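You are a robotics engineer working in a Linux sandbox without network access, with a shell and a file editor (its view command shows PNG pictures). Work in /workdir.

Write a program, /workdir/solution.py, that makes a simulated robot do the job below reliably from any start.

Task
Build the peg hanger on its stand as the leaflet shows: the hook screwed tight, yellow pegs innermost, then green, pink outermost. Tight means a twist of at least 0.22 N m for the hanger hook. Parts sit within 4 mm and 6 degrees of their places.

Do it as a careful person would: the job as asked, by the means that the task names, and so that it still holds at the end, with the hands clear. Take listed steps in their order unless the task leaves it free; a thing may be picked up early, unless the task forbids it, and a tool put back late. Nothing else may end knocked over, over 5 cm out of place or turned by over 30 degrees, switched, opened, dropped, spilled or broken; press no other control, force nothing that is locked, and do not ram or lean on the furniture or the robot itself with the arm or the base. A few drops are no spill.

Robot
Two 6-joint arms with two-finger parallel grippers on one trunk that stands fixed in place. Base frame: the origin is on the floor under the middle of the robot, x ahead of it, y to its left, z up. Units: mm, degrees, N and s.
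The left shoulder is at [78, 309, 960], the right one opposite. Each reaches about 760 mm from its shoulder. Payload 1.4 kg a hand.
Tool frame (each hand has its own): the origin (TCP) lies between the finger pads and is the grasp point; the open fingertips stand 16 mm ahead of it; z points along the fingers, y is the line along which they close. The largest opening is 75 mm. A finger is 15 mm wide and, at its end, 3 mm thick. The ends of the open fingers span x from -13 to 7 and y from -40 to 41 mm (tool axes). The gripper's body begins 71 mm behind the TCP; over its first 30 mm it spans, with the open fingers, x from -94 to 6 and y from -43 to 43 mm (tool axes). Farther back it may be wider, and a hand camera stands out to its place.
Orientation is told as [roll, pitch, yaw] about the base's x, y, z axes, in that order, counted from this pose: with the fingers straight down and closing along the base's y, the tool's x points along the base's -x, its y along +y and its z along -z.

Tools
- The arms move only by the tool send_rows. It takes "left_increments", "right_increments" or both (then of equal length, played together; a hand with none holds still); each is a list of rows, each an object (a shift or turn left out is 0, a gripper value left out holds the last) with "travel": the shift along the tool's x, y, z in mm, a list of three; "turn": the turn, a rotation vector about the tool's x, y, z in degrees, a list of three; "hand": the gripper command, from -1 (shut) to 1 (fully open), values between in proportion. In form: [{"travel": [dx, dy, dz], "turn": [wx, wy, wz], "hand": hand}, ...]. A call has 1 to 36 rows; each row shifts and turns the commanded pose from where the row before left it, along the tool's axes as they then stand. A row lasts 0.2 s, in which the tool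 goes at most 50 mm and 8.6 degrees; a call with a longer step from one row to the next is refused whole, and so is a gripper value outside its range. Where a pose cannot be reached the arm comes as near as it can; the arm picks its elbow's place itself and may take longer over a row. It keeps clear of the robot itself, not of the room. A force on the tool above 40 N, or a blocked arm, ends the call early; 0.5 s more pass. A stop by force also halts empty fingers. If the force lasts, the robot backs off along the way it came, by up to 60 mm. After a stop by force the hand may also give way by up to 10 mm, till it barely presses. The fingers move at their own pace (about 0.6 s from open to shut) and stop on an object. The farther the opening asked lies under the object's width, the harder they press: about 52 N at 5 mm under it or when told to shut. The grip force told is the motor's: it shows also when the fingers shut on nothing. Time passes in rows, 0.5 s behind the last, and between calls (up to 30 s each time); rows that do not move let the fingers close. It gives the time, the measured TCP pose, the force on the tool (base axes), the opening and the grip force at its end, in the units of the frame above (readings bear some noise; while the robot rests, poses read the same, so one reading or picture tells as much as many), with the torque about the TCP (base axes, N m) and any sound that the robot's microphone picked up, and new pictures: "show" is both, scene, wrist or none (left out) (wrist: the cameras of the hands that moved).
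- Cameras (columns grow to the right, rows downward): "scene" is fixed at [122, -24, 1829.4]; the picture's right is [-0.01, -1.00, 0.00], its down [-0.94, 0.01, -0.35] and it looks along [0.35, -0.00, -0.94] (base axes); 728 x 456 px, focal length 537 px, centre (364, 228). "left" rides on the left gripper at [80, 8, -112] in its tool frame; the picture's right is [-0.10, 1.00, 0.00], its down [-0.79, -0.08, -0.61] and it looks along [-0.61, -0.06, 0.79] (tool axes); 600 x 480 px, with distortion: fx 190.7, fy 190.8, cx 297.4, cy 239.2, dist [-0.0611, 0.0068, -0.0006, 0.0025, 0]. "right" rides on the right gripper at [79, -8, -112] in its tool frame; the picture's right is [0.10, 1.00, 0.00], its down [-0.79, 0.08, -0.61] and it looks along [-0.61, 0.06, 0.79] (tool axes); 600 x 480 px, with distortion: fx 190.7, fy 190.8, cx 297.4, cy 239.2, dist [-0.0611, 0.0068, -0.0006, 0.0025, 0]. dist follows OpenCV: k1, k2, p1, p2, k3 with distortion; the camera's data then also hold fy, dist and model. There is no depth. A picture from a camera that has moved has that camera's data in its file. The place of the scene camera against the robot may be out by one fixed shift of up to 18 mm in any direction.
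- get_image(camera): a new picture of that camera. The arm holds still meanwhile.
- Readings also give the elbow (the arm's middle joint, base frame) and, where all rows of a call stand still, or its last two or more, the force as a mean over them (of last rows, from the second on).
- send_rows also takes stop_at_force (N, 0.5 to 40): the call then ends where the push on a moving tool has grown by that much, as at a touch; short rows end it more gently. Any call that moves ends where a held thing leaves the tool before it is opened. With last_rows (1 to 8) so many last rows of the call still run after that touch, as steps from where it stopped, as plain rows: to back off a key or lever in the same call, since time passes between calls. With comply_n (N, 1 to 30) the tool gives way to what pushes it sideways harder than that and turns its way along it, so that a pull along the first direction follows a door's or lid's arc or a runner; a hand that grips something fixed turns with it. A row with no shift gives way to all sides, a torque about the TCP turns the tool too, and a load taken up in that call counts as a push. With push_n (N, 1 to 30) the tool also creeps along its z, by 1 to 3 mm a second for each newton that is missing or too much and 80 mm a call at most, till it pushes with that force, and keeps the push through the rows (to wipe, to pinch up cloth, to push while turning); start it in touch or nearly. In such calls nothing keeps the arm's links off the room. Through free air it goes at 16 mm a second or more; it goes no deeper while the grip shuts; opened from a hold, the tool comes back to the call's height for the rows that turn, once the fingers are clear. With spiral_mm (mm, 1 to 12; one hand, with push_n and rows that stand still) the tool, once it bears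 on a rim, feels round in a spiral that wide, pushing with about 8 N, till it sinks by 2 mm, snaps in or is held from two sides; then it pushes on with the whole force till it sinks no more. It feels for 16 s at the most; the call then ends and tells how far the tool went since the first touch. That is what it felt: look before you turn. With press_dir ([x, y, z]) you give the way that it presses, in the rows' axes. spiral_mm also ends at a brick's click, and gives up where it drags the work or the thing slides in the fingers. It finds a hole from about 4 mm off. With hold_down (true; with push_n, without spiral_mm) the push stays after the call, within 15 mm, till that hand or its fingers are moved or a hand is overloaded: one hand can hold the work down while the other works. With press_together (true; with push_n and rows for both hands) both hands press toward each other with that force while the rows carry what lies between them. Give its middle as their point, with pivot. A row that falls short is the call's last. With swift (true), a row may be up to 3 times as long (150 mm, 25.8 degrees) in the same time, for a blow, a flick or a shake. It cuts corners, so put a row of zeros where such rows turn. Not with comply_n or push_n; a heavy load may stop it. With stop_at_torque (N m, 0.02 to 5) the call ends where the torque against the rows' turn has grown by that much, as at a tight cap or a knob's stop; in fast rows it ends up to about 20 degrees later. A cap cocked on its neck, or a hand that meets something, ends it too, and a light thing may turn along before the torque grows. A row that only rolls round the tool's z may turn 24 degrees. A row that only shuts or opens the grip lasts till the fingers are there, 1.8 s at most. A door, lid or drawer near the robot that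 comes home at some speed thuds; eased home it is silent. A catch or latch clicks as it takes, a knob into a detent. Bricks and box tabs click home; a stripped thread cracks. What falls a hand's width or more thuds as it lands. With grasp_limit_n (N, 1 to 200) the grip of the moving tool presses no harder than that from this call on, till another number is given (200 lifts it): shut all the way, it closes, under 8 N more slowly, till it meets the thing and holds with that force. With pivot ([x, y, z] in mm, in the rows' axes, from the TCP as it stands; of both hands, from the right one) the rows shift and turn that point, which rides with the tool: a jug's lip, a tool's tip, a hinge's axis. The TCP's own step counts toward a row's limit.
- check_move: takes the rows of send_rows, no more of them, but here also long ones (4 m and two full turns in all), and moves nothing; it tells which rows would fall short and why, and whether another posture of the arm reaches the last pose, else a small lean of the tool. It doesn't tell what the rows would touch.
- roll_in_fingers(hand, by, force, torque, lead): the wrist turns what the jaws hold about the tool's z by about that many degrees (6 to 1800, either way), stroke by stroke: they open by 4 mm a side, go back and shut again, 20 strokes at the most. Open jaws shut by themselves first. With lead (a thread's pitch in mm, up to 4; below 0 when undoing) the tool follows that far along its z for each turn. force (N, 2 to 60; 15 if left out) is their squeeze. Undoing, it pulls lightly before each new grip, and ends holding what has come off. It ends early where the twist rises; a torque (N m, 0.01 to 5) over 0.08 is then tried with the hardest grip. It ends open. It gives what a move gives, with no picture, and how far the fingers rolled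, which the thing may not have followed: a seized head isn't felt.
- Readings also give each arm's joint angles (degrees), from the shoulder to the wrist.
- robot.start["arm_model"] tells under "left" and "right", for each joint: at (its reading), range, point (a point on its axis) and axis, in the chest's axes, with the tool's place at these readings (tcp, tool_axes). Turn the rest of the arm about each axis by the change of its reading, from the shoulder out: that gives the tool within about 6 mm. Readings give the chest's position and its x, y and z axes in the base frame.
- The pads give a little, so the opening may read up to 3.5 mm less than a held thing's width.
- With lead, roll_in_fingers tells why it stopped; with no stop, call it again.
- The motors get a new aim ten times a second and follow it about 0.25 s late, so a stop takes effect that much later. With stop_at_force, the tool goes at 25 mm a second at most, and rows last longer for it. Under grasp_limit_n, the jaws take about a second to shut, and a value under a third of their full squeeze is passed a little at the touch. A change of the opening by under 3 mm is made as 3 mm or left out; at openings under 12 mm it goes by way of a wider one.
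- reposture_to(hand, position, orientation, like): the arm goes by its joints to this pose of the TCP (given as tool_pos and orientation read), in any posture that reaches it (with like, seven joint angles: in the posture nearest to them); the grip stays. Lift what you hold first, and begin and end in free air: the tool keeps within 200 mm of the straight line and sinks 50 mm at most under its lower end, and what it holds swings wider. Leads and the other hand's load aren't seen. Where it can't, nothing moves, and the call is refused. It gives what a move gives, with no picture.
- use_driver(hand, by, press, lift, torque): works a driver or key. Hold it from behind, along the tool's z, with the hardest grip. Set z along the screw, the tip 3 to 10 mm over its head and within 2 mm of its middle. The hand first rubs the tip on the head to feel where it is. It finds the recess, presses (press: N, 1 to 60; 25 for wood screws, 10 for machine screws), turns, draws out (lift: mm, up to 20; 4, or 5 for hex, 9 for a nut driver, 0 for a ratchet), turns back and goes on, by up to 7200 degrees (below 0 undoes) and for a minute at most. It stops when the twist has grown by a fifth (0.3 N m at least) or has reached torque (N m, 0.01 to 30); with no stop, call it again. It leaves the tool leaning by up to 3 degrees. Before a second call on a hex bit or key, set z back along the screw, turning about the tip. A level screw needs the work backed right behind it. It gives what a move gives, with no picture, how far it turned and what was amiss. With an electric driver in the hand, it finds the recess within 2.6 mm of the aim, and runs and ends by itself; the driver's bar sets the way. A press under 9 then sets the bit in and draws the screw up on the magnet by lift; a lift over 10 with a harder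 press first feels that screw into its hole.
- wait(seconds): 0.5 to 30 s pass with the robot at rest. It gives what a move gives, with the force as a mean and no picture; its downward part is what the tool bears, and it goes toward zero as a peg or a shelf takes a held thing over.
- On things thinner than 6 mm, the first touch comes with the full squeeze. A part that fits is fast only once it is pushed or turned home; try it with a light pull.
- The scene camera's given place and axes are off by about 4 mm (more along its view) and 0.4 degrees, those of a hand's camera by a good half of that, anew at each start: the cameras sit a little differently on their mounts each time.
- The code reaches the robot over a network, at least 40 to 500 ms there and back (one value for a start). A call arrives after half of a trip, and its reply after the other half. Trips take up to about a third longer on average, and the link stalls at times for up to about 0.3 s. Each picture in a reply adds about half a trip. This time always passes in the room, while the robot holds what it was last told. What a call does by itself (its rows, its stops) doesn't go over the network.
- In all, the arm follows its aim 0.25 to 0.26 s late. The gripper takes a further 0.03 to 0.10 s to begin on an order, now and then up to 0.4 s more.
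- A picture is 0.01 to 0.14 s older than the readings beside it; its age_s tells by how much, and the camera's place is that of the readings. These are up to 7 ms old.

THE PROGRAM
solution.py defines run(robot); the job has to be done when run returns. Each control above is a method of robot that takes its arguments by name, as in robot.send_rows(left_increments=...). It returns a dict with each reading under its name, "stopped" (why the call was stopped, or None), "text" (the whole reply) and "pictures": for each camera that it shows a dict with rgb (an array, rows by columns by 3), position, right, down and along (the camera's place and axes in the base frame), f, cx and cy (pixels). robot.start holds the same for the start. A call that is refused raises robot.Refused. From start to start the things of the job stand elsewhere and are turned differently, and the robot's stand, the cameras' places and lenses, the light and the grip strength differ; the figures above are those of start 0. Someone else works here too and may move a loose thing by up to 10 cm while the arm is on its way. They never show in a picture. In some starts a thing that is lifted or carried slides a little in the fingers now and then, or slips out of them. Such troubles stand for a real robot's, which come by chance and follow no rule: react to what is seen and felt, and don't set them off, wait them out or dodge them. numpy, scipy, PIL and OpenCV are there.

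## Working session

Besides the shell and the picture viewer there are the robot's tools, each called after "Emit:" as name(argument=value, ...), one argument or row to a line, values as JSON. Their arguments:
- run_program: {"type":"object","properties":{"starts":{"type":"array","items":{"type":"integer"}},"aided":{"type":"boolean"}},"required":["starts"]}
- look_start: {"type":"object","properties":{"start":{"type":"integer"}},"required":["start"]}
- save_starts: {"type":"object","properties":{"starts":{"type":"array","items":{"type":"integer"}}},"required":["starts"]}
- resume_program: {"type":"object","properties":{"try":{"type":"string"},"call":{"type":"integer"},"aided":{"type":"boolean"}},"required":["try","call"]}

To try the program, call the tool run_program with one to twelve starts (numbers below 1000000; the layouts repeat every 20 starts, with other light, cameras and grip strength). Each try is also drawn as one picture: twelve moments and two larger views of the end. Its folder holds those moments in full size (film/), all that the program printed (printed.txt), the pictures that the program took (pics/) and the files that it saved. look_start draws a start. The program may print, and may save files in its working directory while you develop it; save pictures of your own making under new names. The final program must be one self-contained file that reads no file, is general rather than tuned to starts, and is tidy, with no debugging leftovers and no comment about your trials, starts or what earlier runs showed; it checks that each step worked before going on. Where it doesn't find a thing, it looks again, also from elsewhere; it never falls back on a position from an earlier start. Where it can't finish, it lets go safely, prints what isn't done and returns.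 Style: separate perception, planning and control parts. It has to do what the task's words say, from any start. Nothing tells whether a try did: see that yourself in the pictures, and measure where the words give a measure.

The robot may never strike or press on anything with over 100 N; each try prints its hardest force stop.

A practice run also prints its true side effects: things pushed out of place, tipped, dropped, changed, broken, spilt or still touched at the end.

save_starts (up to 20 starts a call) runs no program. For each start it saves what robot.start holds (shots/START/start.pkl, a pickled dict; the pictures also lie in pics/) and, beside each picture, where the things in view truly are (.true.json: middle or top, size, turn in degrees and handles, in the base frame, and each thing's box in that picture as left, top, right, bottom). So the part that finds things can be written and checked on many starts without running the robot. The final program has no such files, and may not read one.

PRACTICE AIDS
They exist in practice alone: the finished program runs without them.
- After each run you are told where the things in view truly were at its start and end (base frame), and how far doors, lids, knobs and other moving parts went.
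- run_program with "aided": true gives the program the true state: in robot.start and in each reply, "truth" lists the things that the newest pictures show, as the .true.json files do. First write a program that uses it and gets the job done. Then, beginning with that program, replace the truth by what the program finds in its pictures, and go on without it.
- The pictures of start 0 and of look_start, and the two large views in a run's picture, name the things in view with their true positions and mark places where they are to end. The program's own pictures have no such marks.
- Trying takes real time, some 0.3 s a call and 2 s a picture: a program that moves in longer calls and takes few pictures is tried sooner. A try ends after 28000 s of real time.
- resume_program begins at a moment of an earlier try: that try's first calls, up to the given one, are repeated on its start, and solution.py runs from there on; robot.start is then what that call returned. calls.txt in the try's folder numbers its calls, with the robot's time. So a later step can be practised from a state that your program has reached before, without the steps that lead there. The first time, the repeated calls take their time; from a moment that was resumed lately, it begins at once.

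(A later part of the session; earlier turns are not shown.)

```bash
cd /workdir && sed -n 2100,2544p solution.py
```

```text
                seen = self.look_at_hanger(hand, self.hook)[self.hook]
                tool = pose(upright[:3, :3], world.pose(self.hook)[:3, 3]) @ grasp.tool
                if norm(between(hand.tool(), tool)[:3]) < 2.2 + 0.5 * attempt:
                    break
                hand.settle(tool, 1.5, 2, tries=2)
            if not hand.grasp(grasp.width):
                if seen is False and self.screwed < 360:
                    self.screwed = 0.0
                    self.lose(self.hook, "has come off the hub")
                raise Setback("the hook was missed by the fingers")
            self.stroke(hand, grasp)
            hand.relax()
            hand.fingers(FULL_OPENING)
            if self.tight:
                return self.retire(hand, self.hook)
        raise Setback("the hook does not come tight")

    def stroke(self, hand, grasp):
        """Turns the hook as far as the arm can swing, or until it is tight; it drags the hub to the end of its play."""
        world, before = self.world, hand.tool()
        self.dragged.append(world.pose(self.hub))
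        centre = world.pose(self.hook)[:3, 3]
        height = apply(inverse(world.pose(self.hub)), centre)[2]
        try:
            hand.turn(centre, -np.clip(free_turn(hand.limb, before, centre) - 12, 2, 95), 2.5, SNUG)
        except Resistance:
            hub = world.pose(self.hub)
            self.square = hub @ at(yaw=HUB_PLAY + np.median([yaw_of(inverse(hub) @ other) for other in self.dragged]))
            self.tight = self.pull_tight(hand, centre)
        finally:
            angle = -between(before, hand.tool())[5]
            self.screwed += angle
            hub = world.locate(self.hub)
            local = at(z=max(HOOK_HOME, height - THREAD_PITCH * angle / 360),
                       yaw=yaw_of(inverse(hub[0]) @ hand.tool() @ inverse(grasp.tool)))
            world.put(self.hook, hub[0] @ local, (0.5, 0.5, 0.7, 0.7, 0.7, 3), hub)
            self.hook.seat = self.stud

    def pull_tight(self, hand, centre):
        """Turns on by small steps while the torque rises; False if it does not, or the arm can go no farther."""
        torques = []
        while len(torques) < 14 and free_turn(hand.limb, hand.tool(), centre) > 3:
            hand.turn(centre, -2, 0)
            torques.append(hand.reply[hand.side + "_torque"][2])
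            if min(torques[-2:]) > TIGHT and (torques[-1] > AMPLY_TIGHT or sum(np.greater(torques, TIGHT)) > 4):
                return True
        return False

    # ---- Squaring up

    def askew(self):
        """By how many degrees each arm points amiss."""
        return {arm: yaw_of(inverse(self.square @ arm.seat.poses[0]) @ self.world.pose(arm)) for arm in self.arms if arm.seat}

    def crooked(self):
        """The arms to set right: those that are out of line with the rest, or else all of a hanger that is turned."""
        askew = self.askew()
        middle = np.median(list(askew.values()))
        odd = [arm for arm in askew if abs(askew[arm] - middle) > ASKEW]
        return odd or [arm for arm in askew if max(map(abs, askew.values())) > ASKEW]

    def true_up(self):
        """Takes hold of the outer peg of a crooked arm where it hangs, to straighten the hanger with it."""
        carry = self.planner.handle([self.world.occupant(ring) for ring in self.outer_rings if ring.base in self.crooked()])
        if carry is None:
            raise Setback("no way to take hold of the hanger")
        ring = carry.thing.seat
        with noting_snags(carry, self.world.pose(carry.thing)):
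            self.take_hold(carry)
            self.straighten(self.hands[carry.limb.side], carry.thing, ring)
            self.let_go(carry, ring)

    def straighten(self, hand, peg, ring):
        """With a peg in its ring for a handle, turns the hanger to the middle of its play on the stand.

        With an outer peg it does so by sight, and first pulls a crooked arm into line against the end of that play.
        """
        world, arm, outer = self.world, ring.base, ring in self.outer_rings
        for attempt in range(10 if outer else 1):
            world.jostle(self.hub, (0, 0, 0, 0, 0, 2))
            world.jostle(arm, (0, 0, 0, 0, 0, 0.7), TONGUE * X)
            world.tie(peg, ring, 3)
            if outer:
                self.check_grip(hand, peg, ring, PIVOT)
            askew = self.askew()
            own, rest = askew.pop(arm), np.median(list(askew.values()))
            angle, side = -(own + rest) / 2, np.sign(rest - own)
            if outer and attempt < 5 and abs(rest - own) > 0.7 * ASKEW:
                angle = side * max(HUB_PLAY, side * rest) - own
            if abs(angle) < (0.3 if outer else 0.6) * ASKEW:
                return
            spot, centre = world.pose(peg), world.pose(self.hub)[:3, 3]
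            before, shift = hand.tool(), between(spot, swung(spot, centre, np.clip(angle, -4, 4)))[:3]
            hand.glide(shifted(hand.limb.chain(hand.target)[0], shift), 2, calming=6)
            world.swing(self.hub, angle * np.clip(between(before, hand.tool())[:3] @ shift / (shift @ shift), 0, 1))

    # ---- Looking

    def search(self, view, fallen=False):
        """Hunts a picture for all things whose place is unknown: where they belong or, if asked, lying anyhow."""
        world = self.world
        for thing in (self.leaflet, self.rack, self.stand):
            world.discover(view, [thing], thing.part.rests)
        for thing in (self.hub, self.hook):
            world.discover(view, [thing], [at()])
        if self.surveyed:
            world.discover(view, self.arms, [at(z=ARM_THICK)], support=self.rails)
            for things, seat in [([self.hub], self.tenon), *((self.arms, socket) for socket in self.sockets), ([self.hook], self.stud)]:
                world.expect(view, things, seat)
        else:
            world.discover(view, self.arms, [at(z=RAIL_TOP + ARM_THICK)])
        world.read_holes(view, self.holes + (sum(self.rings.values(), []) if self.tight else []), self.pegs)
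        for things in ([self.hub], self.arms, [self.hook], *self.pegs.values()) if fallen else ():
            for support in [None] + [self.rack] * (self.rack.place is not None):
                world.discover(view, things, things[0].part.rests, PROPPED, support)

    def scene(self):
        return self.world.view("scene", self.robot.get_image(camera="scene")["pictures"]["scene"])

    def overview(self):
        for hand in self.hands.values():
            self.park(hand)
        return self.scene()

    def visits(self, lookouts, origin=(0, 0, 0)):
        """Brings each hand in turn to each of these places."""
        for side, sign in (("right", -1), ("left", 1)):
            hand = self.hands[side]
            for x, y, z, heading, tilt in lookouts:
                self.go(hand, lookout(hand.limb, np.add(origin, (x, sign * y, z)), sign * heading, tilt), FULL_OPENING)
                yield hand

    def tour(self, lookouts):
        """Hand pictures from these places; known things are measured in them, or forgotten if they are not there."""
        world = self.world
        for hand in self.visits(lookouts):
            view = hand.view()
            for thing in sorted(world.known(self.rails), key=lambda thing: (thing is not self.stand, thing.part is PEG)):
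                if thing.place is not None and norm(world.pose(thing)[:3, 3] - view.told[:3, 3]) < 480 + thing.part.body.radius:
                    if world.measure(view, thing, None if thing.seat in self.holes else KNOCK) is False:
                        if thing.loose and not thing.seat:
                            world.forget(thing)
            yield view

    def survey(self):
        world = self.world
        self.search(self.scene())
        for hand in self.hands.values():
            hand.sweep([PARKED])
        self.search(self.scene())
        for view in self.tour(FIRST_LOOKOUTS):
            world.calibrate(view)
            self.search(view)
        self.find([self.stand, self.rack, self.hub, self.hook, *self.arms, *itertools.chain(*self.pegs.values())])
        self.study_stand(self.hands["left"])
        middle = np.mean([world.pose(arm)[:3, 3] for arm in self.arms], axis=0)
        world.put(self.rails, at(*middle[:2], TABLE, yaw_of(world.pose(self.arms[0]))), RESTING, world.locate(self.arms[0]))
        self.surveyed = True

    def study_stand(self, hand):
        for index, heading in enumerate((-20, -55)):
            self.go(hand, lookout(hand.limb, self.world.pose(self.stand)[:3, 3] + (TENON_TOP + 35) * Z, heading, 35), FULL_OPENING)
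            view = hand.view()
            if not self.world.measure(view, self.stand, KNOCK):
                raise Setback("the stand is not where it seemed")
            if not index:
                self.world.square_up(view, self.stand)

    def inspect(self):
        """Looks at the hanger from all sides; a part that no picture shows in its place counts as lost."""
        world, parts = self.world, self.hanger()
        looks = [self.look_at_hanger(hand, *parts) for hand in self.visits(HANGER_LOOKOUTS, world.pose(self.stand)[:3, 3])]
        for part in parts:
            verdicts = [seen[part] for seen in looks]
            if part.part is PEG or not self.screwed:
                if False in verdicts and True not in verdicts:
                    self.lose(part, "is no longer in its place")
                if world.stack(part) == [part]:
                    world.judge(part)
        self.inspected = True

    def find(self, things):
        """Looks for those things whose place is unknown, from above and then with each hand."""
        if all(thing.place is not None for thing in things):
            return
        for view in itertools.chain([self.overview()], self.tour(MORE_LOOKOUTS), self.tour(FIRST_LOOKOUTS)):
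            self.search(view, fallen=True)
            if all(thing.place is not None for thing in things):
                return
        raise Setback(f"the {next(thing for thing in things if thing.place is None)} is nowhere to be seen")

    def seek_anew(self, things):
        """Looks over the whole table again, and trusts nothing that was seen of those things that lie loose."""
        for thing in things:
            if not thing.seat:
                self.world.forget(thing)
        for view in itertools.chain([self.overview()], self.tour(FIRST_LOOKOUTS)):
            self.search(view, fallen=True)

    def look(self, hand, *things, passing=()):
        """Takes a hand's picture, seeks the stand and these things in it, and measures some others in passing."""
        self.latest, sought = hand.view(), (self.stand, *things)
        things = dict.fromkeys(thing for thing in (*sought, *passing) if thing and thing.place is not None)
        return {thing: self.world.measure(self.latest, thing, KNOCK if thing in sought else None) for thing in things}

    def look_at_hanger(self, hand, *things):
        """The same for the hanger, which sits loosely on the stand and may have rocked, as may its arms."""
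        frame = [thing for thing in self.hanger() if thing.part in (HUB, ARM)]
        for thing in frame:
            if thing is self.hub:
                self.world.jostle(thing, (0.1, 0.1, 0.1, 0.7, 0.7, 1))
            else:
                self.world.jostle(thing, (0.05, 0.05, 0.05, 0.1, 0.1, 0.4), TONGUE * X)
        if self.tight:
            self.world.align(self.hub, self.square, HUB_PLAY)
        seen = self.look(hand, *things, passing=frame[::-1])
        verdicts = [seen[thing] for thing in frame]
        self.absences = self.absences + 1 if self.screwed and False in verdicts and True not in verdicts else 0
        if self.absences:
            raise (Ruin if self.absences > 2 else Setback)("the hanger is not on its stand")
        return seen

    def look_at_seat(self, hand, seat, thing=None):
        """The same for a seat and the thing in it, or for a thing on the table."""
        if seat and seat not in self.holes:
            return self.look_at_hanger(hand, seat.base, thing)
        return self.look(hand, seat.base if seat else thing, passing=[thing] + self.nearby(thing) if thing else ())

    def lose(self, thing, why):
        """Forgets where a thing was, hunts the latest picture for it, and breaks off the step."""
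        self.world.forget(thing)
        self.search(self.latest, fallen=True)
        raise Setback(f"the {thing} {why}")

    def nearby(self, thing, count=2):
        place = self.world.pose(thing)[:3, 3]
        others = [other for other in self.world.known(thing, self.leaflet, self.rails) if not other.holder]
        return sorted(others, key=lambda other: norm(self.world.pose(other)[:3, 3] - place))[:count]

    def hanger(self):
        """The parts that are on the stand, the hub first."""
        return self.world.stack(self.stand)[1:]

    # ---- Moving

    def go(self, hand, tool, opening=None):
        for other in self.hands.values():
            if other is not hand:
                self.park(other)
        self.travel(hand, hand.limb.joints_for(tool), opening)

    def travel(self, hand, joints, opening=None):
        waypoints = self.planner.route(hand.limb, joints, opening)
        if waypoints is None:
            raise Setback("no clear way")
        hand.sweep(waypoints, opening)

    def park(self, hand):
        if np.abs(hand.target - PARKED).max() > 3:
            self.travel(hand, PARKED)

    @staticmethod
    def standoff(tool, thing):
        """Where an empty hand waits before it takes the thing at this pose, and after it lets go."""
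        return shifted(tool, way_in(tool) * (1 if thing.part in (PEG, ARM) else 1.4))

    def retire(self, hand, thing):
        hand.refuge = hand.limb.joints_for(self.standoff(hand.tool(), thing))
        hand.withdraw()

    def pick(self, carry):
        hand, thing, seat = self.hands[carry.limb.side], carry.thing, carry.thing.seat
        place = self.take_hold(carry)
        if seat and thing.part is PEG:
            self.draw(hand, thing, place)
        hand.withdraw()
        self.check_grip(hand, thing)

    def take_hold(self, carry):
        """Lines the fingers up on a thing by sight and shuts them; gives the pose that the thing had."""
        world, hand, thing, grasp = self.world, self.hands[carry.limb.side], carry.thing, carry.grasp
        planned, seat = world.pinched(thing) @ grasp.tool, thing.seat
        away = way_out(seat.depth if seat else 0, planned)
        self.go(hand, self.standoff(planned, thing), self.planner.opening(thing, grasp))
        hand.refuge = hand.target
        for attempt in range(5):
            seen = self.look_at_seat(hand, seat, thing)[thing]
            if not attempt and (seen is False or not (seen or seat)):
                self.lose(thing, "is not where it was")
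            goal = world.pinched(thing) @ grasp.tool
            if seat and thing.part is PEG:
                goal = pose(planned[:3, :3], goal[:3, 3])
            moved, miss = between(planned, goal), between(hand.tool(), goal)
            if seen is False or norm(moved[:3]) > (14 if attempt else 8) or norm(moved[3:]) > 8:
                raise Setback(f"the {thing} has moved")
            if not attempt:
                hand.settle(shifted(goal, 5 * Z), 4, 4, tries=1)
            elif norm(miss[:2]) > 1.5 + 0.3 * attempt or abs(miss[2]) > 1 + 0.3 * attempt:
                hand.settle(goal, 1.8, 1.5)
            else:
                break
        if not hand.grasp(grasp.width):
            self.lose(thing, "was missed by the fingers")
        self.fumbles = 0
        place, tool = world.pinched(thing), hand.tool()
        centred = shifted(place, tool[:3, 1] * (tool[:3, 1] @ (tool[:3, 3] - (place @ grasp.tool)[:3, 3])))
        world.put(thing, centred, spread(1.2, 2), world.locate(thing), hand.limb)
        hand.refuge = hand.limb.joints_for(shifted(tool, place[:3, 3] - centred[:3, 3] + away))
        return place

    def draw(self, hand, peg, home):
        """Eases a peg's handles up into its hole; off the middle, they catch under the rim."""
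        def lacking(rise):
            return apply(home, (rise - PEG_HANDLES) * Z) - apply(self.world.pose(peg), -PEG_HANDLES * Z)

        for attempt in range(6):
            hand.glide(shifted(hand.tool(), lacking(12)), 3, calming=4)
            hand.correct()
            hand.glide(shifted(hand.tool(), lacking(28)), 0.7, calming=3, wobble=1.2 + 0.6 * attempt)
            if lacking(23)[2] < 0:
                return
        raise Setback(f"the {peg} does not come out")

    def check_grip(self, hand, thing, seat=None, shift=SLIP):
        self.look_at_seat(hand, seat)
        grip, seen = self.world.grip(thing), self.world.measure(self.latest, thing, shift)
        if hand.limb.opening < 3 or seen is False and shift is SLIP or norm(between(grip, self.world.grip(thing))[3:]) > SWING:
            raise Setback(f"the {thing} is not in the fingers as it should be")

    def place(self, carry):
        world, hand, thing, seat = self.world, self.hands[carry.limb.side], carry.thing, carry.goal.seat
        if seat:
            local = min(seat.poses, key=lambda local: norm(between(world.pose(seat.base) @ local, carry.goal.pose)))
            self.insert(hand, thing, seat, local)
            if seat.base in self.arms:
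                self.straighten(hand, thing, seat)
        else:
            self.set_down(hand, thing, carry.goal.pose)
        self.let_go(carry, seat)

    def let_go(self, carry, seat):
        """Leaves a thing in its seat, the hook after a first turn, or on the table, and sees that it stays."""
        world, hand, thing = self.world, self.hands[carry.limb.side], carry.thing
        place, jacobian = world.locate(thing)
        world.put(thing, place, spread(1.2, 2), (place, jacobian))
        thing.seat, self.inspected = seat, False
        if seat is self.stud:
            self.screwed, self.dragged = 0.0, []
            self.stroke(hand, carry.grasp)
        hand.relax()
        hand.fingers(self.planner.opening(thing, carry.grasp))
        if thing in self.hanger():
            world.jostle(self.hub, (0.3, 0.3, 0.2, 1.5, 1.5, 1))
        self.retire(hand, thing)
        if self.look_at_seat(hand, seat, thing)[thing] is False:
            self.lose(thing, "did not stay where it was put")
        if seat:
            world.judge(thing)

    def set_down(self, hand, thing, goal):
        tool = goal @ inverse(self.world.grip(thing))
        self.go(hand, shifted(tool, 0.7 * way_out(0, tool)))
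        hand.refuge = hand.target
        self.check_grip(hand, thing)
        hand.glide(shifted(goal, -2 * Z) @ inverse(self.world.grip(thing)), 4, 1)

    def lay_aside(self, hand, thing):
        """Lets a held thing down on a free part of the table, where it has to be found anew.

        Once it touches, the grip is eased, so that it turns between the pads until it lies.
        """
        tool, sinking = self.planner.resting_place(hand.limb, thing)
        above = shifted(tool, way_in(tool))
        if norm(between(hand.tool(), above)) > 50:
            self.go(hand, above)
        hand.refuge = hand.target
        hand.glide(tool)
        self.world.forget(thing)
        try:
            hand.glide(shifted(tool, -sinking * Z), 3, calming=4, grasp_limit_n=2)
        finally:
            hand.fingers(FULL_OPENING, grasp_limit_n=200)
        hand.withdraw()

    def insert(self, hand, thing, seat, local):
        """Lines a held thing up over its seat by sight, and works it in with a light touch."""
        world, peg = self.world, thing.part is PEG

        def home():
            return world.pose(seat.base) @ local

        def tool_for(place, rise, probe=np.zeros(6)):
            return place @ nudge(at(*seat.tip + rise * Z), probe) @ at(*-seat.tip) @ inverse(world.grip(thing))

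        def tip_miss():
            return apply(inverse(home()) @ world.pose(thing), seat.tip) - seat.tip

        def astray():
            """Whether the thing has slid off the seat's mouth."""
            at_mouth = seat.tip + max(0, seat.depth - tip_miss()[2]) * Z
            return norm((apply(inverse(home()) @ world.pose(thing), at_mouth) - seat.tip)[:2]) > (BESIDE_RING if peg else seat.doubt + 0.8)

        def hover(slack):
            for attempt in range(4):
                hand.settle(tool_for(home(), seat.depth + 8), slack, 3.5, apply(home(), seat.tip + (seat.depth + 8) * Z), 2)
                self.check_grip(hand, thing, seat)
                if norm(tip_miss()[:2]) < slack + 0.3 * attempt:
                    break
            return home()

        def sink(aim, rise, stride, probes):
            """Goes down until the tip is no higher than this; where it is held up, goes on with the next probe.

            A ring gives way to a peg, so a peg keeps to its first aim.
            """
            for stall, probe in enumerate(probes):
                before = np.inf
                while tip_miss()[2] < before - 2:
                    before = tip_miss()[2]
                    tool = tool_for(aim if peg else home(), max(rise, before - stride), probe)
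                    hand.glide(tool, stride / 6, (not peg) + stall / 2, 5)
                    self.check_grip(hand, thing, seat, PIVOT)
                    if astray():
                        return False
                    if tip_miss()[2] < rise + (4 if peg else 2.5):
                        return True
            return False

        bearings = rot(np.outer(137 * np.arange(10), Z)) @ X
        spiral = [np.r_[0.6 * np.sqrt(n) * bearing, 0, 0, (0, 0, 2, -2)[n % 4] * (1 + n // 4)] for n, bearing in enumerate(bearings)]
        rocking = (np.r_[tip_miss()[:2], 0, 2.2 * bearing] for bearing in bearings)
        self.go(hand, tool_for(home(), seat.depth + 18))
        hand.refuge = hand.target
        self.check_grip(hand, thing, seat)
        for first in range(0, len(spiral), 2):
            aim = hover({PEG: 2.2, HOOK: 1}.get(thing.part, 1.5))
            if sink(aim, max(seat.depth - (9 if peg else 6), 0), 20 if peg else 16, spiral[first:first + 2]):
                if sink(aim, 0, 14 + seat.depth / 3.5, spiral[:6 if peg else 1]) or not peg and sink(aim, 0, 5, rocking):
                    return
                break
        raise Setback(f"the {thing} does not go in")


def run(robot):
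    Job(robot).build()
```

Emit:
run_program(
  starts=[211,212,213,214,215,216,217,218,220,221,222,223],
)

```text
start 211: the program ran to its end; ended at 2346 s after 856 calls; force stops 0; side effects: none; picture: runs/059_start211/film.png
truly, at the start (base frame, mm): hanger hub middle [596.0, 220.0, 765.0], turned -91.0 degrees; hanger arm middle [361.0, 341.0, 761.0], turned -93.0 degrees; hanger arm middle [411.0, 339.0, 761.0], turned -93.0 degrees; hanger arm middle [461.0, 337.0, 761.0], turned -93.0 degrees; hanger arm middle [511.0, 334.0, 761.0], turned -93.0 degrees; hanging peg middle [510.0, -369.0, 797.0], turned -90.0 degrees; hanging peg middle [460.0, -231.0, 797.0], turned -90.0 degrees; hanging peg middle [460.0, -369.0, 797.0], turned -90.0 degrees; hanging peg middle [560.0, -369.0, 797.0], turned -90.0 degrees; hanging peg middle [460.0, -323.0, 797.0], turned -90.0 degrees; hanging peg middle [510.0, -277.0, 797.0], turned -90.0 degrees; hanging peg middle [560.0, -231.0, 797.0], turned -90.0 degrees; hanging peg middle [510.0, -231.0, 797.0], turned -90.0 degrees; hanging peg middle [560.0, -277.0, 797.0], turned -90.0 degrees; hanging peg middle [560.0, -323.0, 797.0], turned -90.0 degrees; hanging peg middle [460.0, -277.0, 797.0], turned -90.0 degrees
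truly, at the end (base frame, mm): hanger hub middle [535.0, 0.0, 850.0], turned -135.0 degrees; hanger arm middle [472.0, 61.0, 848.0], turned 136.0 degrees; hanger arm middle [597.0, 62.0, 848.0], turned 45.0 degrees; hanger arm middle [473.0, -62.0, 848.0], turned -135.0 degrees; hanger arm middle [597.0, -62.0, 848.0], turned -45.0 degrees; hanging peg middle [583.0, -49.0, 830.0], turned -89.0 degrees; hanging peg middle [584.0, 48.0, 830.0], turned -89.0 degrees; hanging peg middle [486.0, 48.0, 830.0], turned -116.0 degrees; hanging peg middle [487.0, -48.0, 830.0], turned -122.0 degrees; hanging peg middle [457.0, 75.0, 830.0], turned -76.0 degrees; hanging peg middle [611.0, -77.0, 830.0], turned -59.0 degrees; hanging peg middle [458.0, -77.0, 830.0], turned -60.0 degrees; hanging peg middle [612.0, 77.0, 830.0], turned -86.0 degrees; hanging peg middle [430.0, 104.0, 830.0], turned -73.0 degrees; hanging peg middle [431.0, -105.0, 830.0], turned -120.0 degrees; hanging peg middle [640.0, 105.0, 830.0], turned -92.0 degrees

start 212: the program ran to its end; ended at 2662 s after 953 calls; force stops 0; side effects: none; picture: runs/059_start212/film.png
truly, at the start (base frame, mm): hanger hub middle [653.0, 266.0, 765.0], turned -107.0 degrees; hanger arm middle [397.0, 194.0, 761.0], turned -88.0 degrees; hanger arm middle [447.0, 196.0, 761.0], turned -88.0 degrees; hanger arm middle [497.0, 198.0, 761.0], turned -88.0 degrees; hanger arm middle [547.0, 200.0, 761.0], turned -88.0 degrees; hanging peg middle [510.0, -369.0, 797.0], turned -90.0 degrees; hanging peg middle [460.0, -231.0, 797.0], turned -90.0 degrees; hanging peg middle [460.0, -369.0, 797.0], turned -90.0 degrees; hanging peg middle [560.0, -369.0, 797.0], turned -90.0 degrees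; hanging peg middle [460.0, -323.0, 797.0], turned -90.0 degrees; hanging peg middle [510.0, -277.0, 797.0], turned -90.0 degrees; hanging peg middle [560.0, -231.0, 797.0], turned -90.0 degrees; hanging peg middle [510.0, -231.0, 797.0], turned -90.0 degrees; hanging peg middle [560.0, -277.0, 797.0], turned -90.0 degrees; hanging peg middle [560.0, -323.0, 797.0], turned -90.0 degrees; hanging peg middle [460.0, -277.0, 797.0], turned -90.0 degrees
truly, at the end (base frame, mm): hanger hub middle [535.0, 0.0, 850.0], turned -134.0 degrees; hanger arm middle [597.0, 63.0, 848.0], turned 46.0 degrees; hanger arm middle [597.0, -62.0, 848.0], turned -45.0 degrees; hanger arm middle [472.0, 61.0, 848.0], turned 136.0 degrees; hanger arm middle [473.0, -63.0, 848.0], turned -134.0 degrees; hanging peg middle [583.0, -48.0, 830.0], turned -73.0 degrees; hanging peg middle [583.0, 49.0, 830.0], turned -88.0 degrees; hanging peg middle [485.0, 47.0, 830.0], turned -77.0 degrees; hanging peg middle [486.0, -48.0, 830.0], turned -106.0 degrees; hanging peg middle [457.0, 76.0, 830.0], turned -104.0 degrees; hanging peg middle [611.0, -77.0, 830.0], turned -147.0 degrees; hanging peg middle [459.0, -77.0, 830.0], turned -74.0 degrees; hanging peg middle [611.0, 77.0, 830.0], turned -102.0 degrees; hanging peg middle [638.0, -105.0, 830.0], turned -127.0 degrees; hanging peg middle [427.0, 102.0, 830.0], turned -119.0 degrees; hanging peg middle [640.0, 106.0, 830.0], turned -94.0 degrees

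start 213: the program ran to its end; ended at 2252 s after 838 calls; force stops 0; side effects: none; picture: runs/059_start213/film.png
truly, at the start (base frame, mm): hanger hub middle [691.0, 239.0, 765.0], turned -93.0 degrees; hanger arm middle [400.0, 203.0, 761.0], turned -74.0 degrees; hanger arm middle [448.0, 217.0, 761.0], turned -74.0 degrees; hanger arm middle [496.0, 231.0, 761.0], turned -74.0 degrees; hanger arm middle [544.0, 245.0, 761.0], turned -74.0 degrees; hanging peg middle [510.0, -369.0, 797.0], turned -90.0 degrees; hanging peg middle [460.0, -231.0, 797.0], turned -90.0 degrees; hanging peg middle [460.0, -369.0, 797.0], turned -90.0 degrees; hanging peg middle [560.0, -369.0, 797.0], turned -90.0 degrees; hanging peg middle [460.0, -323.0, 797.0], turned -90.0 degrees; hanging peg middle [510.0, -277.0, 797.0], turned -90.0 degrees; hanging peg middle [560.0, -231.0, 797.0], turned -90.0 degrees; hanging peg middle [510.0, -231.0, 797.0], turned -90.0 degrees; hanging peg middle [560.0, -277.0, 797.0], turned -90.0 degrees; hanging peg middle [560.0, -323.0, 797.0], turned -90.0 degrees; hanging peg middle [460.0, -277.0, 797.0], turned -90.0 degrees
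truly, at the end (base frame, mm): hanger hub middle [535.0, 0.0, 850.0], turned -134.0 degrees; hanger arm middle [473.0, -62.0, 848.0], turned -135.0 degrees; hanger arm middle [598.0, -62.0, 848.0], turned -45.0 degrees; hanger arm middle [597.0, 62.0, 848.0], turned 45.0 degrees; hanger arm middle [472.0, 61.0, 848.0], turned 136.0 degrees; hanging peg middle [584.0, -48.0, 830.0], turned -73.0 degrees; hanging peg middle [584.0, 48.0, 830.0], turned -89.0 degrees; hanging peg middle [486.0, 48.0, 830.0], turned -74.0 degrees; hanging peg middle [487.0, -48.0, 830.0], turned -108.0 degrees; hanging peg middle [612.0, -76.0, 830.0], turned -107.0 degrees; hanging peg middle [460.0, -77.0, 830.0], turned -149.0 degrees; hanging peg middle [458.0, 76.0, 830.0], turned -105.0 degrees; hanging peg middle [611.0, 77.0, 830.0], turned -104.0 degrees; hanging peg middle [430.0, -106.0, 830.0], turned -72.0 degrees; hanging peg middle [641.0, -104.0, 830.0], turned -122.0 degrees; hanging peg middle [639.0, 105.0, 830.0], turned -104.0 degrees

start 214: the program ran to its end; ended at 2405 s after 856 calls; force stops 0; side effects: none; picture: runs/059_start214/film.png
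truly, at the start (base frame, mm): hanger hub middle [695.0, 260.0, 765.0], turned -82.0 degrees; hanger arm middle [384.0, 160.0, 761.0], turned -67.0 degrees; hanger arm middle [430.0, 180.0, 761.0], turned -67.0 degrees; hanger arm middle [477.0, 199.0, 761.0], turned -67.0 degrees; hanger arm middle [523.0, 218.0, 761.0], turned -67.0 degrees; hanging peg middle [510.0, -369.0, 797.0], turned -90.0 degrees; hanging peg middle [460.0, -231.0, 797.0], turned -90.0 degrees; hanging peg middle [460.0, -369.0, 797.0], turned -90.0 degrees; hanging peg middle [560.0, -369.0, 797.0], turned -90.0 degrees; hanging peg middle [460.0, -323.0, 797.0], turned -90.0 degrees; hanging peg middle [510.0, -277.0, 797.0], turned -90.0 degrees; hanging peg middle [560.0, -231.0, 797.0], turned -90.0 degrees; hanging peg middle [510.0, -231.0, 797.0], turned -90.0 degrees; hanging peg middle [560.0, -277.0, 797.0], turned -90.0 degrees; hanging peg middle [560.0, -323.0, 797.0], turned -90.0 degrees; hanging peg middle [460.0, -277.0, 797.0], turned -90.0 degrees
truly, at the end (base frame, mm): hanger hub middle [535.0, 0.0, 850.0], turned -134.0 degrees; hanger arm middle [597.0, 62.0, 848.0], turned 45.0 degrees; hanger arm middle [598.0, -61.0, 848.0], turned -44.0 degrees; hanger arm middle [472.0, -62.0, 848.0], turned -135.0 degrees; hanger arm middle [472.0, 61.0, 848.0], turned 136.0 degrees; hanging peg middle [584.0, -47.0, 830.0], turned -109.0 degrees; hanging peg middle [583.0, 49.0, 830.0], turned -92.0 degrees; hanging peg middle [486.0, -48.0, 830.0], turned -89.0 degrees; hanging peg middle [486.0, 48.0, 830.0], turned -106.0 degrees; hanging peg middle [458.0, -76.0, 830.0], turned -30.0 degrees; hanging peg middle [612.0, -76.0, 830.0], turned -75.0 degrees; hanging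 peg middle [458.0, 76.0, 830.0], turned -108.0 degrees; hanging peg middle [611.0, 76.0, 830.0], turned -104.0 degrees; hanging peg middle [429.0, 103.0, 830.0], turned -108.0 degrees; hanging peg middle [642.0, -102.0, 830.0], turned -137.0 degrees; hanging peg middle [640.0, 105.0, 830.0], turned -104.0 degrees

start 215: the program ran to its end; ended at 2827 s after 977 calls; force stops 0; side effects: none; picture: runs/059_start215/film.png
truly, at the start (base frame, mm): hanger hub middle [660.0, 101.0, 765.0], turned -94.0 degrees; hanger arm middle [416.0, 307.0, 761.0], turned -103.0 degrees; hanger arm middle [465.0, 295.0, 761.0], turned -103.0 degrees; hanger arm middle [514.0, 284.0, 761.0], turned -103.0 degrees; hanger arm middle [562.0, 273.0, 761.0], turned -103.0 degrees; hanging peg middle [510.0, -369.0, 797.0], turned -90.0 degrees; hanging peg middle [460.0, -231.0, 797.0], turned -90.0 degrees; hanging peg middle [460.0, -369.0, 797.0], turned -90.0 degrees; hanging peg middle [560.0, -369.0, 797.0], turned -90.0 degrees; hanging peg middle [460.0, -323.0, 797.0], turned -90.0 degrees; hanging peg middle [510.0, -277.0, 797.0], turned -90.0 degrees; hanging peg middle [560.0, -231.0, 797.0], turned -90.0 degrees; hanging peg middle [510.0, -231.0, 797.0], turned -90.0 degrees; hanging peg middle [560.0, -277.0, 797.0], turned -90.0 degrees; hanging peg middle [560.0, -323.0, 797.0], turned -90.0 degrees; hanging peg middle [460.0, -277.0, 797.0], turned -90.0 degrees
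truly, at the end (base frame, mm): hanger hub middle [535.0, 0.0, 850.0], turned -135.0 degrees; hanger arm middle [597.0, 62.0, 848.0], turned 45.0 degrees; hanger arm middle [472.0, 62.0, 848.0], turned 135.0 degrees; hanger arm middle [597.0, -62.0, 848.0], turned -45.0 degrees; hanger arm middle [472.0, -61.0, 848.0], turned -135.0 degrees; hanging peg middle [583.0, -47.0, 830.0], turned -73.0 degrees; hanging peg middle [583.0, 49.0, 830.0], turned -90.0 degrees; hanging peg middle [486.0, 48.0, 830.0], turned -74.0 degrees; hanging peg middle [487.0, -47.0, 830.0], turned -122.0 degrees; hanging peg middle [457.0, 76.0, 830.0], turned -27.0 degrees; hanging peg middle [611.0, -76.0, 830.0], turned -105.0 degrees; hanging peg middle [458.0, -75.0, 830.0], turned -77.0 degrees; hanging peg middle [611.0, 76.0, 830.0], turned -105.0 degrees; hanging peg middle [429.0, 105.0, 830.0], turned -40.0 degrees; hanging peg middle [639.0, -104.0, 830.0], turned -59.0 degrees; hanging peg middle [640.0, 105.0, 830.0], turned -103.0 degrees

start 216: the program ran to its end; ended at 3188 s after 1044 calls; force stops 0; side effects: none; picture: runs/059_start216/film.png
truly, at the start (base frame, mm): hanger hub middle [549.0, 135.0, 765.0], turned -90.0 degrees; hanger arm middle [404.0, 348.0, 761.0], turned -110.0 degrees; hanger arm middle [451.0, 331.0, 761.0], turned -110.0 degrees; hanger arm middle [499.0, 315.0, 761.0], turned -110.0 degrees; hanger arm middle [546.0, 298.0, 761.0], turned -110.0 degrees; hanging peg middle [510.0, -369.0, 797.0], turned -90.0 degrees; hanging peg middle [460.0, -231.0, 797.0], turned -90.0 degrees; hanging peg middle [460.0, -369.0, 797.0], turned -90.0 degrees; hanging peg middle [560.0, -369.0, 797.0], turned -90.0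 degrees; hanging peg middle [460.0, -323.0, 797.0], turned -90.0 degrees; hanging peg middle [510.0, -277.0, 797.0], turned -90.0 degrees; hanging peg middle [560.0, -231.0, 797.0], turned -90.0 degrees; hanging peg middle [510.0, -231.0, 797.0], turned -90.0 degrees; hanging peg middle [560.0, -277.0, 797.0], turned -90.0 degrees; hanging peg middle [560.0, -323.0, 797.0], turned -90.0 degrees; hanging peg middle [460.0, -277.0, 797.0], turned -90.0 degrees
truly, at the end (base frame, mm): hanger hub middle [535.0, 0.0, 850.0], turned 136.0 degrees; hanger arm middle [596.0, -63.0, 848.0], turned -46.0 degrees; hanger arm middle [472.0, 61.0, 848.0], turned 136.0 degrees; hanger arm middle [597.0, 62.0, 848.0], turned 45.0 degrees; hanger arm middle [473.0, -63.0, 848.0], turned -135.0 degrees; hanging peg middle [583.0, -49.0, 830.0], turned -96.0 degrees; hanging peg middle [583.0, 48.0, 830.0], turned -87.0 degrees; hanging peg middle [486.0, 47.0, 830.0], turned -118.0 degrees; hanging peg middle [487.0, -48.0, 830.0], turned -93.0 degrees; hanging peg middle [457.0, 75.0, 830.0], turned -78.0 degrees; hanging peg middle [610.0, -78.0, 830.0], turned -15.0 degrees; hanging peg middle [459.0, -76.0, 830.0], turned -30.0 degrees; hanging peg middle [612.0, 77.0, 830.0], turned -104.0 degrees; hanging peg middle [431.0, -105.0, 830.0], turned -88.0 degrees; hanging peg middle [429.0, 102.0, 830.0], turned -75.0 degrees; hanging peg middle [640.0, 105.0, 830.0], turned -106.0 degrees
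Cannot set the hanger square: it does not come right.
Not done: set the hanger square

start 217: the program ran to its end; ended at 2370 s after 731 calls; force stops 0; side effects: none; picture: runs/059_start217/film.png
truly, at the start (base frame, mm): hanger hub middle [782.0, 181.0, 765.0], turned -89.0 degrees; hanger arm middle [372.0, 231.0, 761.0], turned -111.0 degrees; hanger arm middle [418.0, 213.0, 761.0], turned -111.0 degrees; hanger arm middle [465.0, 195.0, 761.0], turned -111.0 degrees; hanger arm middle [512.0, 177.0, 761.0], turned -111.0 degrees; hanging peg middle [510.0, -369.0, 797.0], turned -90.0 degrees; hanging peg middle [460.0, -231.0, 797.0], turned -90.0 degrees; hanging peg middle [460.0, -369.0, 797.0], turned -90.0 degrees; hanging peg middle [560.0, -369.0, 797.0], turned -90.0 degrees; hanging peg middle [460.0, -323.0, 797.0], turned -90.0 degrees; hanging peg middle [510.0, -277.0, 797.0], turned -90.0 degrees; hanging peg middle [560.0, -231.0, 797.0], turned -90.0 degrees; hanging peg middle [510.0, -231.0, 797.0], turned -90.0 degrees; hanging peg middle [560.0, -277.0, 797.0], turned -90.0 degrees; hanging peg middle [560.0, -323.0, 797.0], turned -90.0 degrees; hanging peg middle [460.0, -277.0, 797.0], turned -90.0 degrees
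truly, at the end (base frame, mm): hanger hub middle [535.0, 0.0, 850.0], turned -135.0 degrees; hanger arm middle [473.0, 63.0, 848.0], turned 135.0 degrees; hanger arm middle [472.0, -61.0, 848.0], turned -135.0 degrees; hanger arm middle [598.0, 62.0, 848.0], turned 45.0 degrees; hanger arm middle [597.0, -62.0, 848.0], turned -45.0 degrees; hanging peg middle [583.0, -48.0, 830.0], turned -90.0 degrees; hanging peg middle [583.0, 48.0, 830.0], turned -94.0 degrees; hanging peg middle [487.0, 49.0, 830.0], turned -76.0 degrees; hanging peg middle [486.0, -47.0, 830.0], turned -97.0 degrees; hanging peg middle [459.0, 78.0, 830.0], turned -90.0 degrees; hanging peg middle [612.0, -76.0, 830.0], turned -57.0 degrees; hanging peg middle [458.0, -75.0, 830.0], turned -59.0 degrees; hanging peg middle [613.0, 77.0, 830.0], turned -106.0 degrees; hanging peg middle [431.0, 105.0, 830.0], turned -74.0 degrees; hanging peg middle [640.0, -105.0, 830.0], turned -123.0 degrees; hanging peg middle [641.0, 105.0, 830.0], turned -88.0 degrees

start 218: the program ran to its end; ended at 2753 s after 971 calls; force stops 0; side effects: none; picture: runs/059_start218/film.png
truly, at the start (base frame, mm): hanger hub middle [626.0, 252.0, 765.0], turned -76.0 degrees; hanger arm middle [393.0, 287.0, 761.0], turned -108.0 degrees; hanger arm middle [440.0, 271.0, 761.0], turned -108.0 degrees; hanger arm middle [488.0, 255.0, 761.0], turned -108.0 degrees; hanger arm middle [535.0, 240.0, 761.0], turned -108.0 degrees; hanging peg middle [510.0, -369.0, 797.0], turned -90.0 degrees; hanging peg middle [460.0, -231.0, 797.0], turned -90.0 degrees; hanging peg middle [460.0, -369.0, 797.0], turned -90.0 degrees; hanging peg middle [560.0, -369.0, 797.0], turned -90.0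 degrees; hanging peg middle [460.0, -323.0, 797.0], turned -90.0 degrees; hanging peg middle [510.0, -277.0, 797.0], turned -90.0 degrees; hanging peg middle [560.0, -231.0, 797.0], turned -90.0 degrees; hanging peg middle [510.0, -231.0, 797.0], turned -90.0 degrees; hanging peg middle [560.0, -277.0, 797.0], turned -90.0 degrees; hanging peg middle [560.0, -323.0, 797.0], turned -90.0 degrees; hanging peg middle [460.0, -277.0, 797.0], turned -90.0 degrees
truly, at the end (base frame, mm): hanger hub middle [535.0, 0.0, 850.0], turned -134.0 degrees; hanger arm middle [597.0, -62.0, 848.0], turned -45.0 degrees; hanger arm middle [473.0, -63.0, 848.0], turned -134.0 degrees; hanger arm middle [472.0, 61.0, 848.0], turned 136.0 degrees; hanger arm middle [597.0, 63.0, 848.0], turned 46.0 degrees; hanging peg middle [583.0, -48.0, 830.0], turned -76.0 degrees; hanging peg middle [583.0, 48.0, 830.0], turned -86.0 degrees; hanging peg middle [487.0, -49.0, 830.0], turned -87.0 degrees; hanging peg middle [486.0, 47.0, 830.0], turned -106.0 degrees; hanging peg middle [459.0, -77.0, 830.0], turned -92.0 degrees; hanging peg middle [458.0, 76.0, 830.0], turned -105.0 degrees; hanging peg middle [610.0, -77.0, 830.0], turned -119.0 degrees; hanging peg middle [611.0, 77.0, 830.0], turned -118.0 degrees; hanging peg middle [639.0, -105.0, 830.0], turned -121.0 degrees; hanging peg middle [431.0, -105.0, 830.0], turned -136.0 degrees; hanging peg middle [639.0, 106.0, 830.0], turned -90.0 degrees

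start 220: the program ran to its end; ended at 2679 s after 894 calls; force stops 0; side effects: none; picture: runs/059_start220/film.png
truly, at the start (base frame, mm): hanger hub middle [551.0, 158.0, 765.0], turned -94.0 degrees; hanger arm middle [414.0, 295.0, 761.0], turned -74.0 degrees; hanger arm middle [462.0, 308.0, 761.0], turned -74.0 degrees; hanger arm middle [510.0, 322.0, 761.0], turned -74.0 degrees; hanger arm middle [558.0, 336.0, 761.0], turned -74.0 degrees; hanging peg middle [510.0, -369.0, 797.0], turned -90.0 degrees; hanging peg middle [460.0, -231.0, 797.0], turned -90.0 degrees; hanging peg middle [460.0, -369.0, 797.0], turned -90.0 degrees; hanging peg middle [560.0, -369.0, 797.0], turned -90.0 degrees; hanging peg middle [460.0, -323.0, 797.0], turned -90.0 degrees; hanging peg middle [510.0, -277.0, 797.0], turned -90.0 degrees; hanging peg middle [560.0, -231.0, 797.0], turned -90.0 degrees; hanging peg middle [510.0, -231.0, 797.0], turned -90.0 degrees; hanging peg middle [560.0, -277.0, 797.0], turned -90.0 degrees; hanging peg middle [560.0, -323.0, 797.0], turned -90.0 degrees; hanging peg middle [460.0, -277.0, 797.0], turned -90.0 degrees
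truly, at the end (base frame, mm): hanger hub middle [535.0, 0.0, 850.0], turned -134.0 degrees; hanger arm middle [596.0, 63.0, 848.0], turned 46.0 degrees; hanger arm middle [473.0, -63.0, 848.0], turned -134.0 degrees; hanger arm middle [597.0, -62.0, 848.0], turned -45.0 degrees; hanger arm middle [471.0, 61.0, 848.0], turned 136.0 degrees; hanging peg middle [583.0, -48.0, 830.0], turned -118.0 degrees; hanging peg middle [582.0, 48.0, 830.0], turned -92.0 degrees; hanging peg middle [487.0, -48.0, 830.0], turned -87.0 degrees; hanging peg middle [486.0, 47.0, 830.0], turned -57.0 degrees; hanging peg middle [459.0, -77.0, 830.0], turned -90.0 degrees; hanging peg middle [611.0, -76.0, 830.0], turned -15.0 degrees; hanging peg middle [456.0, 75.0, 830.0], turned -89.0 degrees; hanging peg middle [610.0, 78.0, 830.0], turned -117.0 degrees; hanging peg middle [428.0, 103.0, 830.0], turned -63.0 degrees; hanging peg middle [640.0, -105.0, 830.0], turned -107.0 degrees; hanging peg middle [638.0, 106.0, 830.0], turned -66.0 degrees

start 221: the program ran to its end; ended at 2236 s after 822 calls; force stops 0; side effects: none; picture: runs/059_start221/film.png
truly, at the start (base frame, mm): hanger hub middle [725.0, 240.0, 765.0], turned -89.0 degrees; hanger arm middle [396.0, 242.0, 761.0], turned -86.0 degrees; hanger arm middle [446.0, 246.0, 761.0], turned -86.0 degrees; hanger arm middle [496.0, 250.0, 761.0], turned -86.0 degrees; hanger arm middle [545.0, 254.0, 761.0], turned -86.0 degrees; hanging peg middle [510.0, -369.0, 797.0], turned -90.0 degrees; hanging peg middle [460.0, -231.0, 797.0], turned -90.0 degrees; hanging peg middle [460.0, -369.0, 797.0], turned -90.0 degrees; hanging peg middle [560.0, -369.0, 797.0], turned -90.0 degrees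; hanging peg middle [460.0, -323.0, 797.0], turned -90.0 degrees; hanging peg middle [510.0, -277.0, 797.0], turned -90.0 degrees; hanging peg middle [560.0, -231.0, 797.0], turned -90.0 degrees; hanging peg middle [510.0, -231.0, 797.0], turned -90.0 degrees; hanging peg middle [560.0, -277.0, 797.0], turned -90.0 degrees; hanging peg middle [560.0, -323.0, 797.0], turned -90.0 degrees; hanging peg middle [460.0, -277.0, 797.0], turned -90.0 degrees
truly, at the end (base frame, mm): hanger hub middle [535.0, 0.0, 850.0], turned -135.0 degrees; hanger arm middle [597.0, 62.0, 848.0], turned 45.0 degrees; hanger arm middle [472.0, 62.0, 848.0], turned 135.0 degrees; hanger arm middle [472.0, -62.0, 848.0], turned -135.0 degrees; hanger arm middle [596.0, -63.0, 848.0], turned -46.0 degrees; hanging peg middle [582.0, -48.0, 830.0], turned -91.0 degrees; hanging peg middle [583.0, 48.0, 830.0], turned -90.0 degrees; hanging peg middle [486.0, -47.0, 830.0], turned -91.0 degrees; hanging peg middle [487.0, 48.0, 830.0], turned -55.0 degrees; hanging peg middle [457.0, -75.0, 830.0], turned -89.0 degrees; hanging peg middle [458.0, 76.0, 830.0], turned -56.0 degrees; hanging peg middle [610.0, -78.0, 830.0], turned -61.0 degrees; hanging peg middle [612.0, 76.0, 830.0], turned -121.0 degrees; hanging peg middle [638.0, -107.0, 830.0], turned -45.0 degrees; hanging peg middle [429.0, -104.0, 830.0], turned -121.0 degrees; hanging peg middle [641.0, 104.0, 830.0], turned -92.0 degrees

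start 222: the program ran to its end; ended at 2393 s after 864 calls; force stops 0; side effects: none; picture: runs/059_start222/film.png
truly, at the start (base frame, mm): hanger hub middle [744.0, 202.0, 765.0], turned -117.0 degrees; hanger arm middle [415.0, 226.0, 761.0], turned -90.0 degrees; hanger arm middle [465.0, 226.0, 761.0], turned -90.0 degrees; hanger arm middle [515.0, 226.0, 761.0], turned -90.0 degrees; hanger arm middle [565.0, 226.0, 761.0], turned -90.0 degrees; hanging peg middle [510.0, -369.0, 797.0], turned -90.0 degrees; hanging peg middle [460.0, -231.0, 797.0], turned -90.0 degrees; hanging peg middle [460.0, -369.0, 797.0], turned -90.0 degrees; hanging peg middle [560.0, -369.0, 797.0], turned -90.0 degrees; hanging peg middle [460.0, -323.0, 797.0], turned -90.0 degrees; hanging peg middle [510.0, -277.0, 797.0], turned -90.0 degrees; hanging peg middle [560.0, -231.0, 797.0], turned -90.0 degrees; hanging peg middle [510.0, -231.0, 797.0], turned -90.0 degrees; hanging peg middle [560.0, -277.0, 797.0], turned -90.0 degrees; hanging peg middle [560.0, -323.0, 797.0], turned -90.0 degrees; hanging peg middle [460.0, -277.0, 797.0], turned -90.0 degrees
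truly, at the end (base frame, mm): hanger hub middle [535.0, 0.0, 850.0], turned -135.0 degrees; hanger arm middle [598.0, 62.0, 848.0], turned 45.0 degrees; hanger arm middle [473.0, -62.0, 848.0], turned -135.0 degrees; hanger arm middle [597.0, -63.0, 848.0], turned -45.0 degrees; hanger arm middle [473.0, 62.0, 848.0], turned 135.0 degrees; hanging peg middle [583.0, -49.0, 830.0], turned -85.0 degrees; hanging peg middle [584.0, 48.0, 830.0], turned -87.0 degrees; hanging peg middle [487.0, 48.0, 830.0], turned -87.0 degrees; hanging peg middle [487.0, -48.0, 830.0], turned -52.0 degrees; hanging peg middle [459.0, 76.0, 830.0], turned -119.0 degrees; hanging peg middle [611.0, -77.0, 830.0], turned -14.0 degrees; hanging peg middle [459.0, -77.0, 830.0], turned -16.0 degrees; hanging peg middle [612.0, 77.0, 830.0], turned -101.0 degrees; hanging peg middle [431.0, -105.0, 830.0], turned -77.0 degrees; hanging peg middle [430.0, 104.0, 830.0], turned -27.0 degrees; hanging peg middle [641.0, 104.0, 830.0], turned -91.0 degrees

start 223: the program ran to its end; ended at 3147 s after 1108 calls; force stops 0; side effects: none; picture: runs/059_start223/film.png
truly, at the start (base frame, mm): hanger hub middle [666.0, 200.0, 765.0], turned -71.0 degrees; hanger arm middle [395.0, 251.0, 761.0], turned -81.0 degrees; hanger arm middle [444.0, 259.0, 761.0], turned -81.0 degrees; hanger arm middle [494.0, 266.0, 761.0], turned -81.0 degrees; hanger arm middle [543.0, 274.0, 761.0], turned -81.0 degrees; hanging peg middle [510.0, -369.0, 797.0], turned -90.0 degrees; hanging peg middle [460.0, -231.0, 797.0], turned -90.0 degrees; hanging peg middle [460.0, -369.0, 797.0], turned -90.0 degrees; hanging peg middle [560.0, -369.0, 797.0], turned -90.0 degrees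; hanging peg middle [460.0, -323.0, 797.0], turned -90.0 degrees; hanging peg middle [510.0, -277.0, 797.0], turned -90.0 degrees; hanging peg middle [560.0, -231.0, 797.0], turned -90.0 degrees; hanging peg middle [510.0, -231.0, 797.0], turned -90.0 degrees; hanging peg middle [560.0, -277.0, 797.0], turned -90.0 degrees; hanging peg middle [560.0, -323.0, 797.0], turned -90.0 degrees; hanging peg middle [460.0, -277.0, 797.0], turned -90.0 degrees
truly, at the end (base frame, mm): hanger hub middle [535.0, 0.0, 850.0], turned -135.0 degrees; hanger arm middle [474.0, 63.0, 848.0], turned 135.0 degrees; hanger arm middle [598.0, 62.0, 848.0], turned 45.0 degrees; hanger arm middle [597.0, -62.0, 848.0], turned -46.0 degrees; hanger arm middle [473.0, -61.0, 848.0], turned -135.0 degrees; hanging peg middle [488.0, 49.0, 830.0], turned -56.0 degrees; hanging peg middle [585.0, 48.0, 830.0], turned -87.0 degrees; hanging peg middle [487.0, -47.0, 830.0], turned -90.0 degrees; hanging peg middle [583.0, -49.0, 830.0], turned -86.0 degrees; hanging peg middle [459.0, 77.0, 830.0], turned -53.0 degrees; hanging peg middle [459.0, -76.0, 830.0], turned -132.0 degrees; hanging peg middle [611.0, -76.0, 830.0], turned -77.0 degrees; hanging peg middle [613.0, 76.0, 830.0], turned -111.0 degrees; hanging peg middle [430.0, -104.0, 830.0], turned -103.0 degrees; hanging peg middle [431.0, 105.0, 830.0], turned -91.0 degrees; hanging peg middle [641.0, 105.0, 830.0], turned -108.0 degrees
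```

```bash
cd /workdir; for d in runs/059_*; do echo "== $d"; cat $d/printed.txt; done; ls runs/059_start216; cat dev/ends.py; python3 dev/ends.py 059
```

```text
== runs/059_start211
== runs/059_start212
== runs/059_start213
== runs/059_start214
== runs/059_start215
== runs/059_start216
Cannot set the hanger square: it does not come right.
Not done: set the hanger square
== runs/059_start217
== runs/059_start218
== runs/059_start220
== runs/059_start221
== runs/059_start222
== runs/059_start223
calls.txt
film
film.png
pics
printed.txt
solution.py
"""tiles the last hand picture of each try of a run"""
import sys,glob,cv2,numpy as np
from PIL import Image
ims=[]
for D in sorted(glob.glob(f'/workdir/runs/{sys.argv[1]}_*')):
    f=sorted(glob.glob(D+'/pics/*.png')+glob.glob(D+'/pics/*.jpg'),key=lambda f:int(f.split('/')[-1].split('_')[0]))[int(sys.argv[2]) if len(sys.argv)>2 else -2]
    im=np.array(Image.open(f).convert('RGB'))[::-1,::-1][170:450,100:500].copy();cv2.putText(im,D.split('start')[-1],(3,14),0,.5,(255,0,0),1);ims.append(im)
W=np.zeros((280*((len(ims)+3)//4),1600,3),np.uint8)
for i,m in enumerate(ims):W[i//4*280:i//4*280+m.shape[0],i%4*400:i%4*400+m.shape[1]]=m
Image.fromarray(W).save('/workdir/v/a.png')
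```

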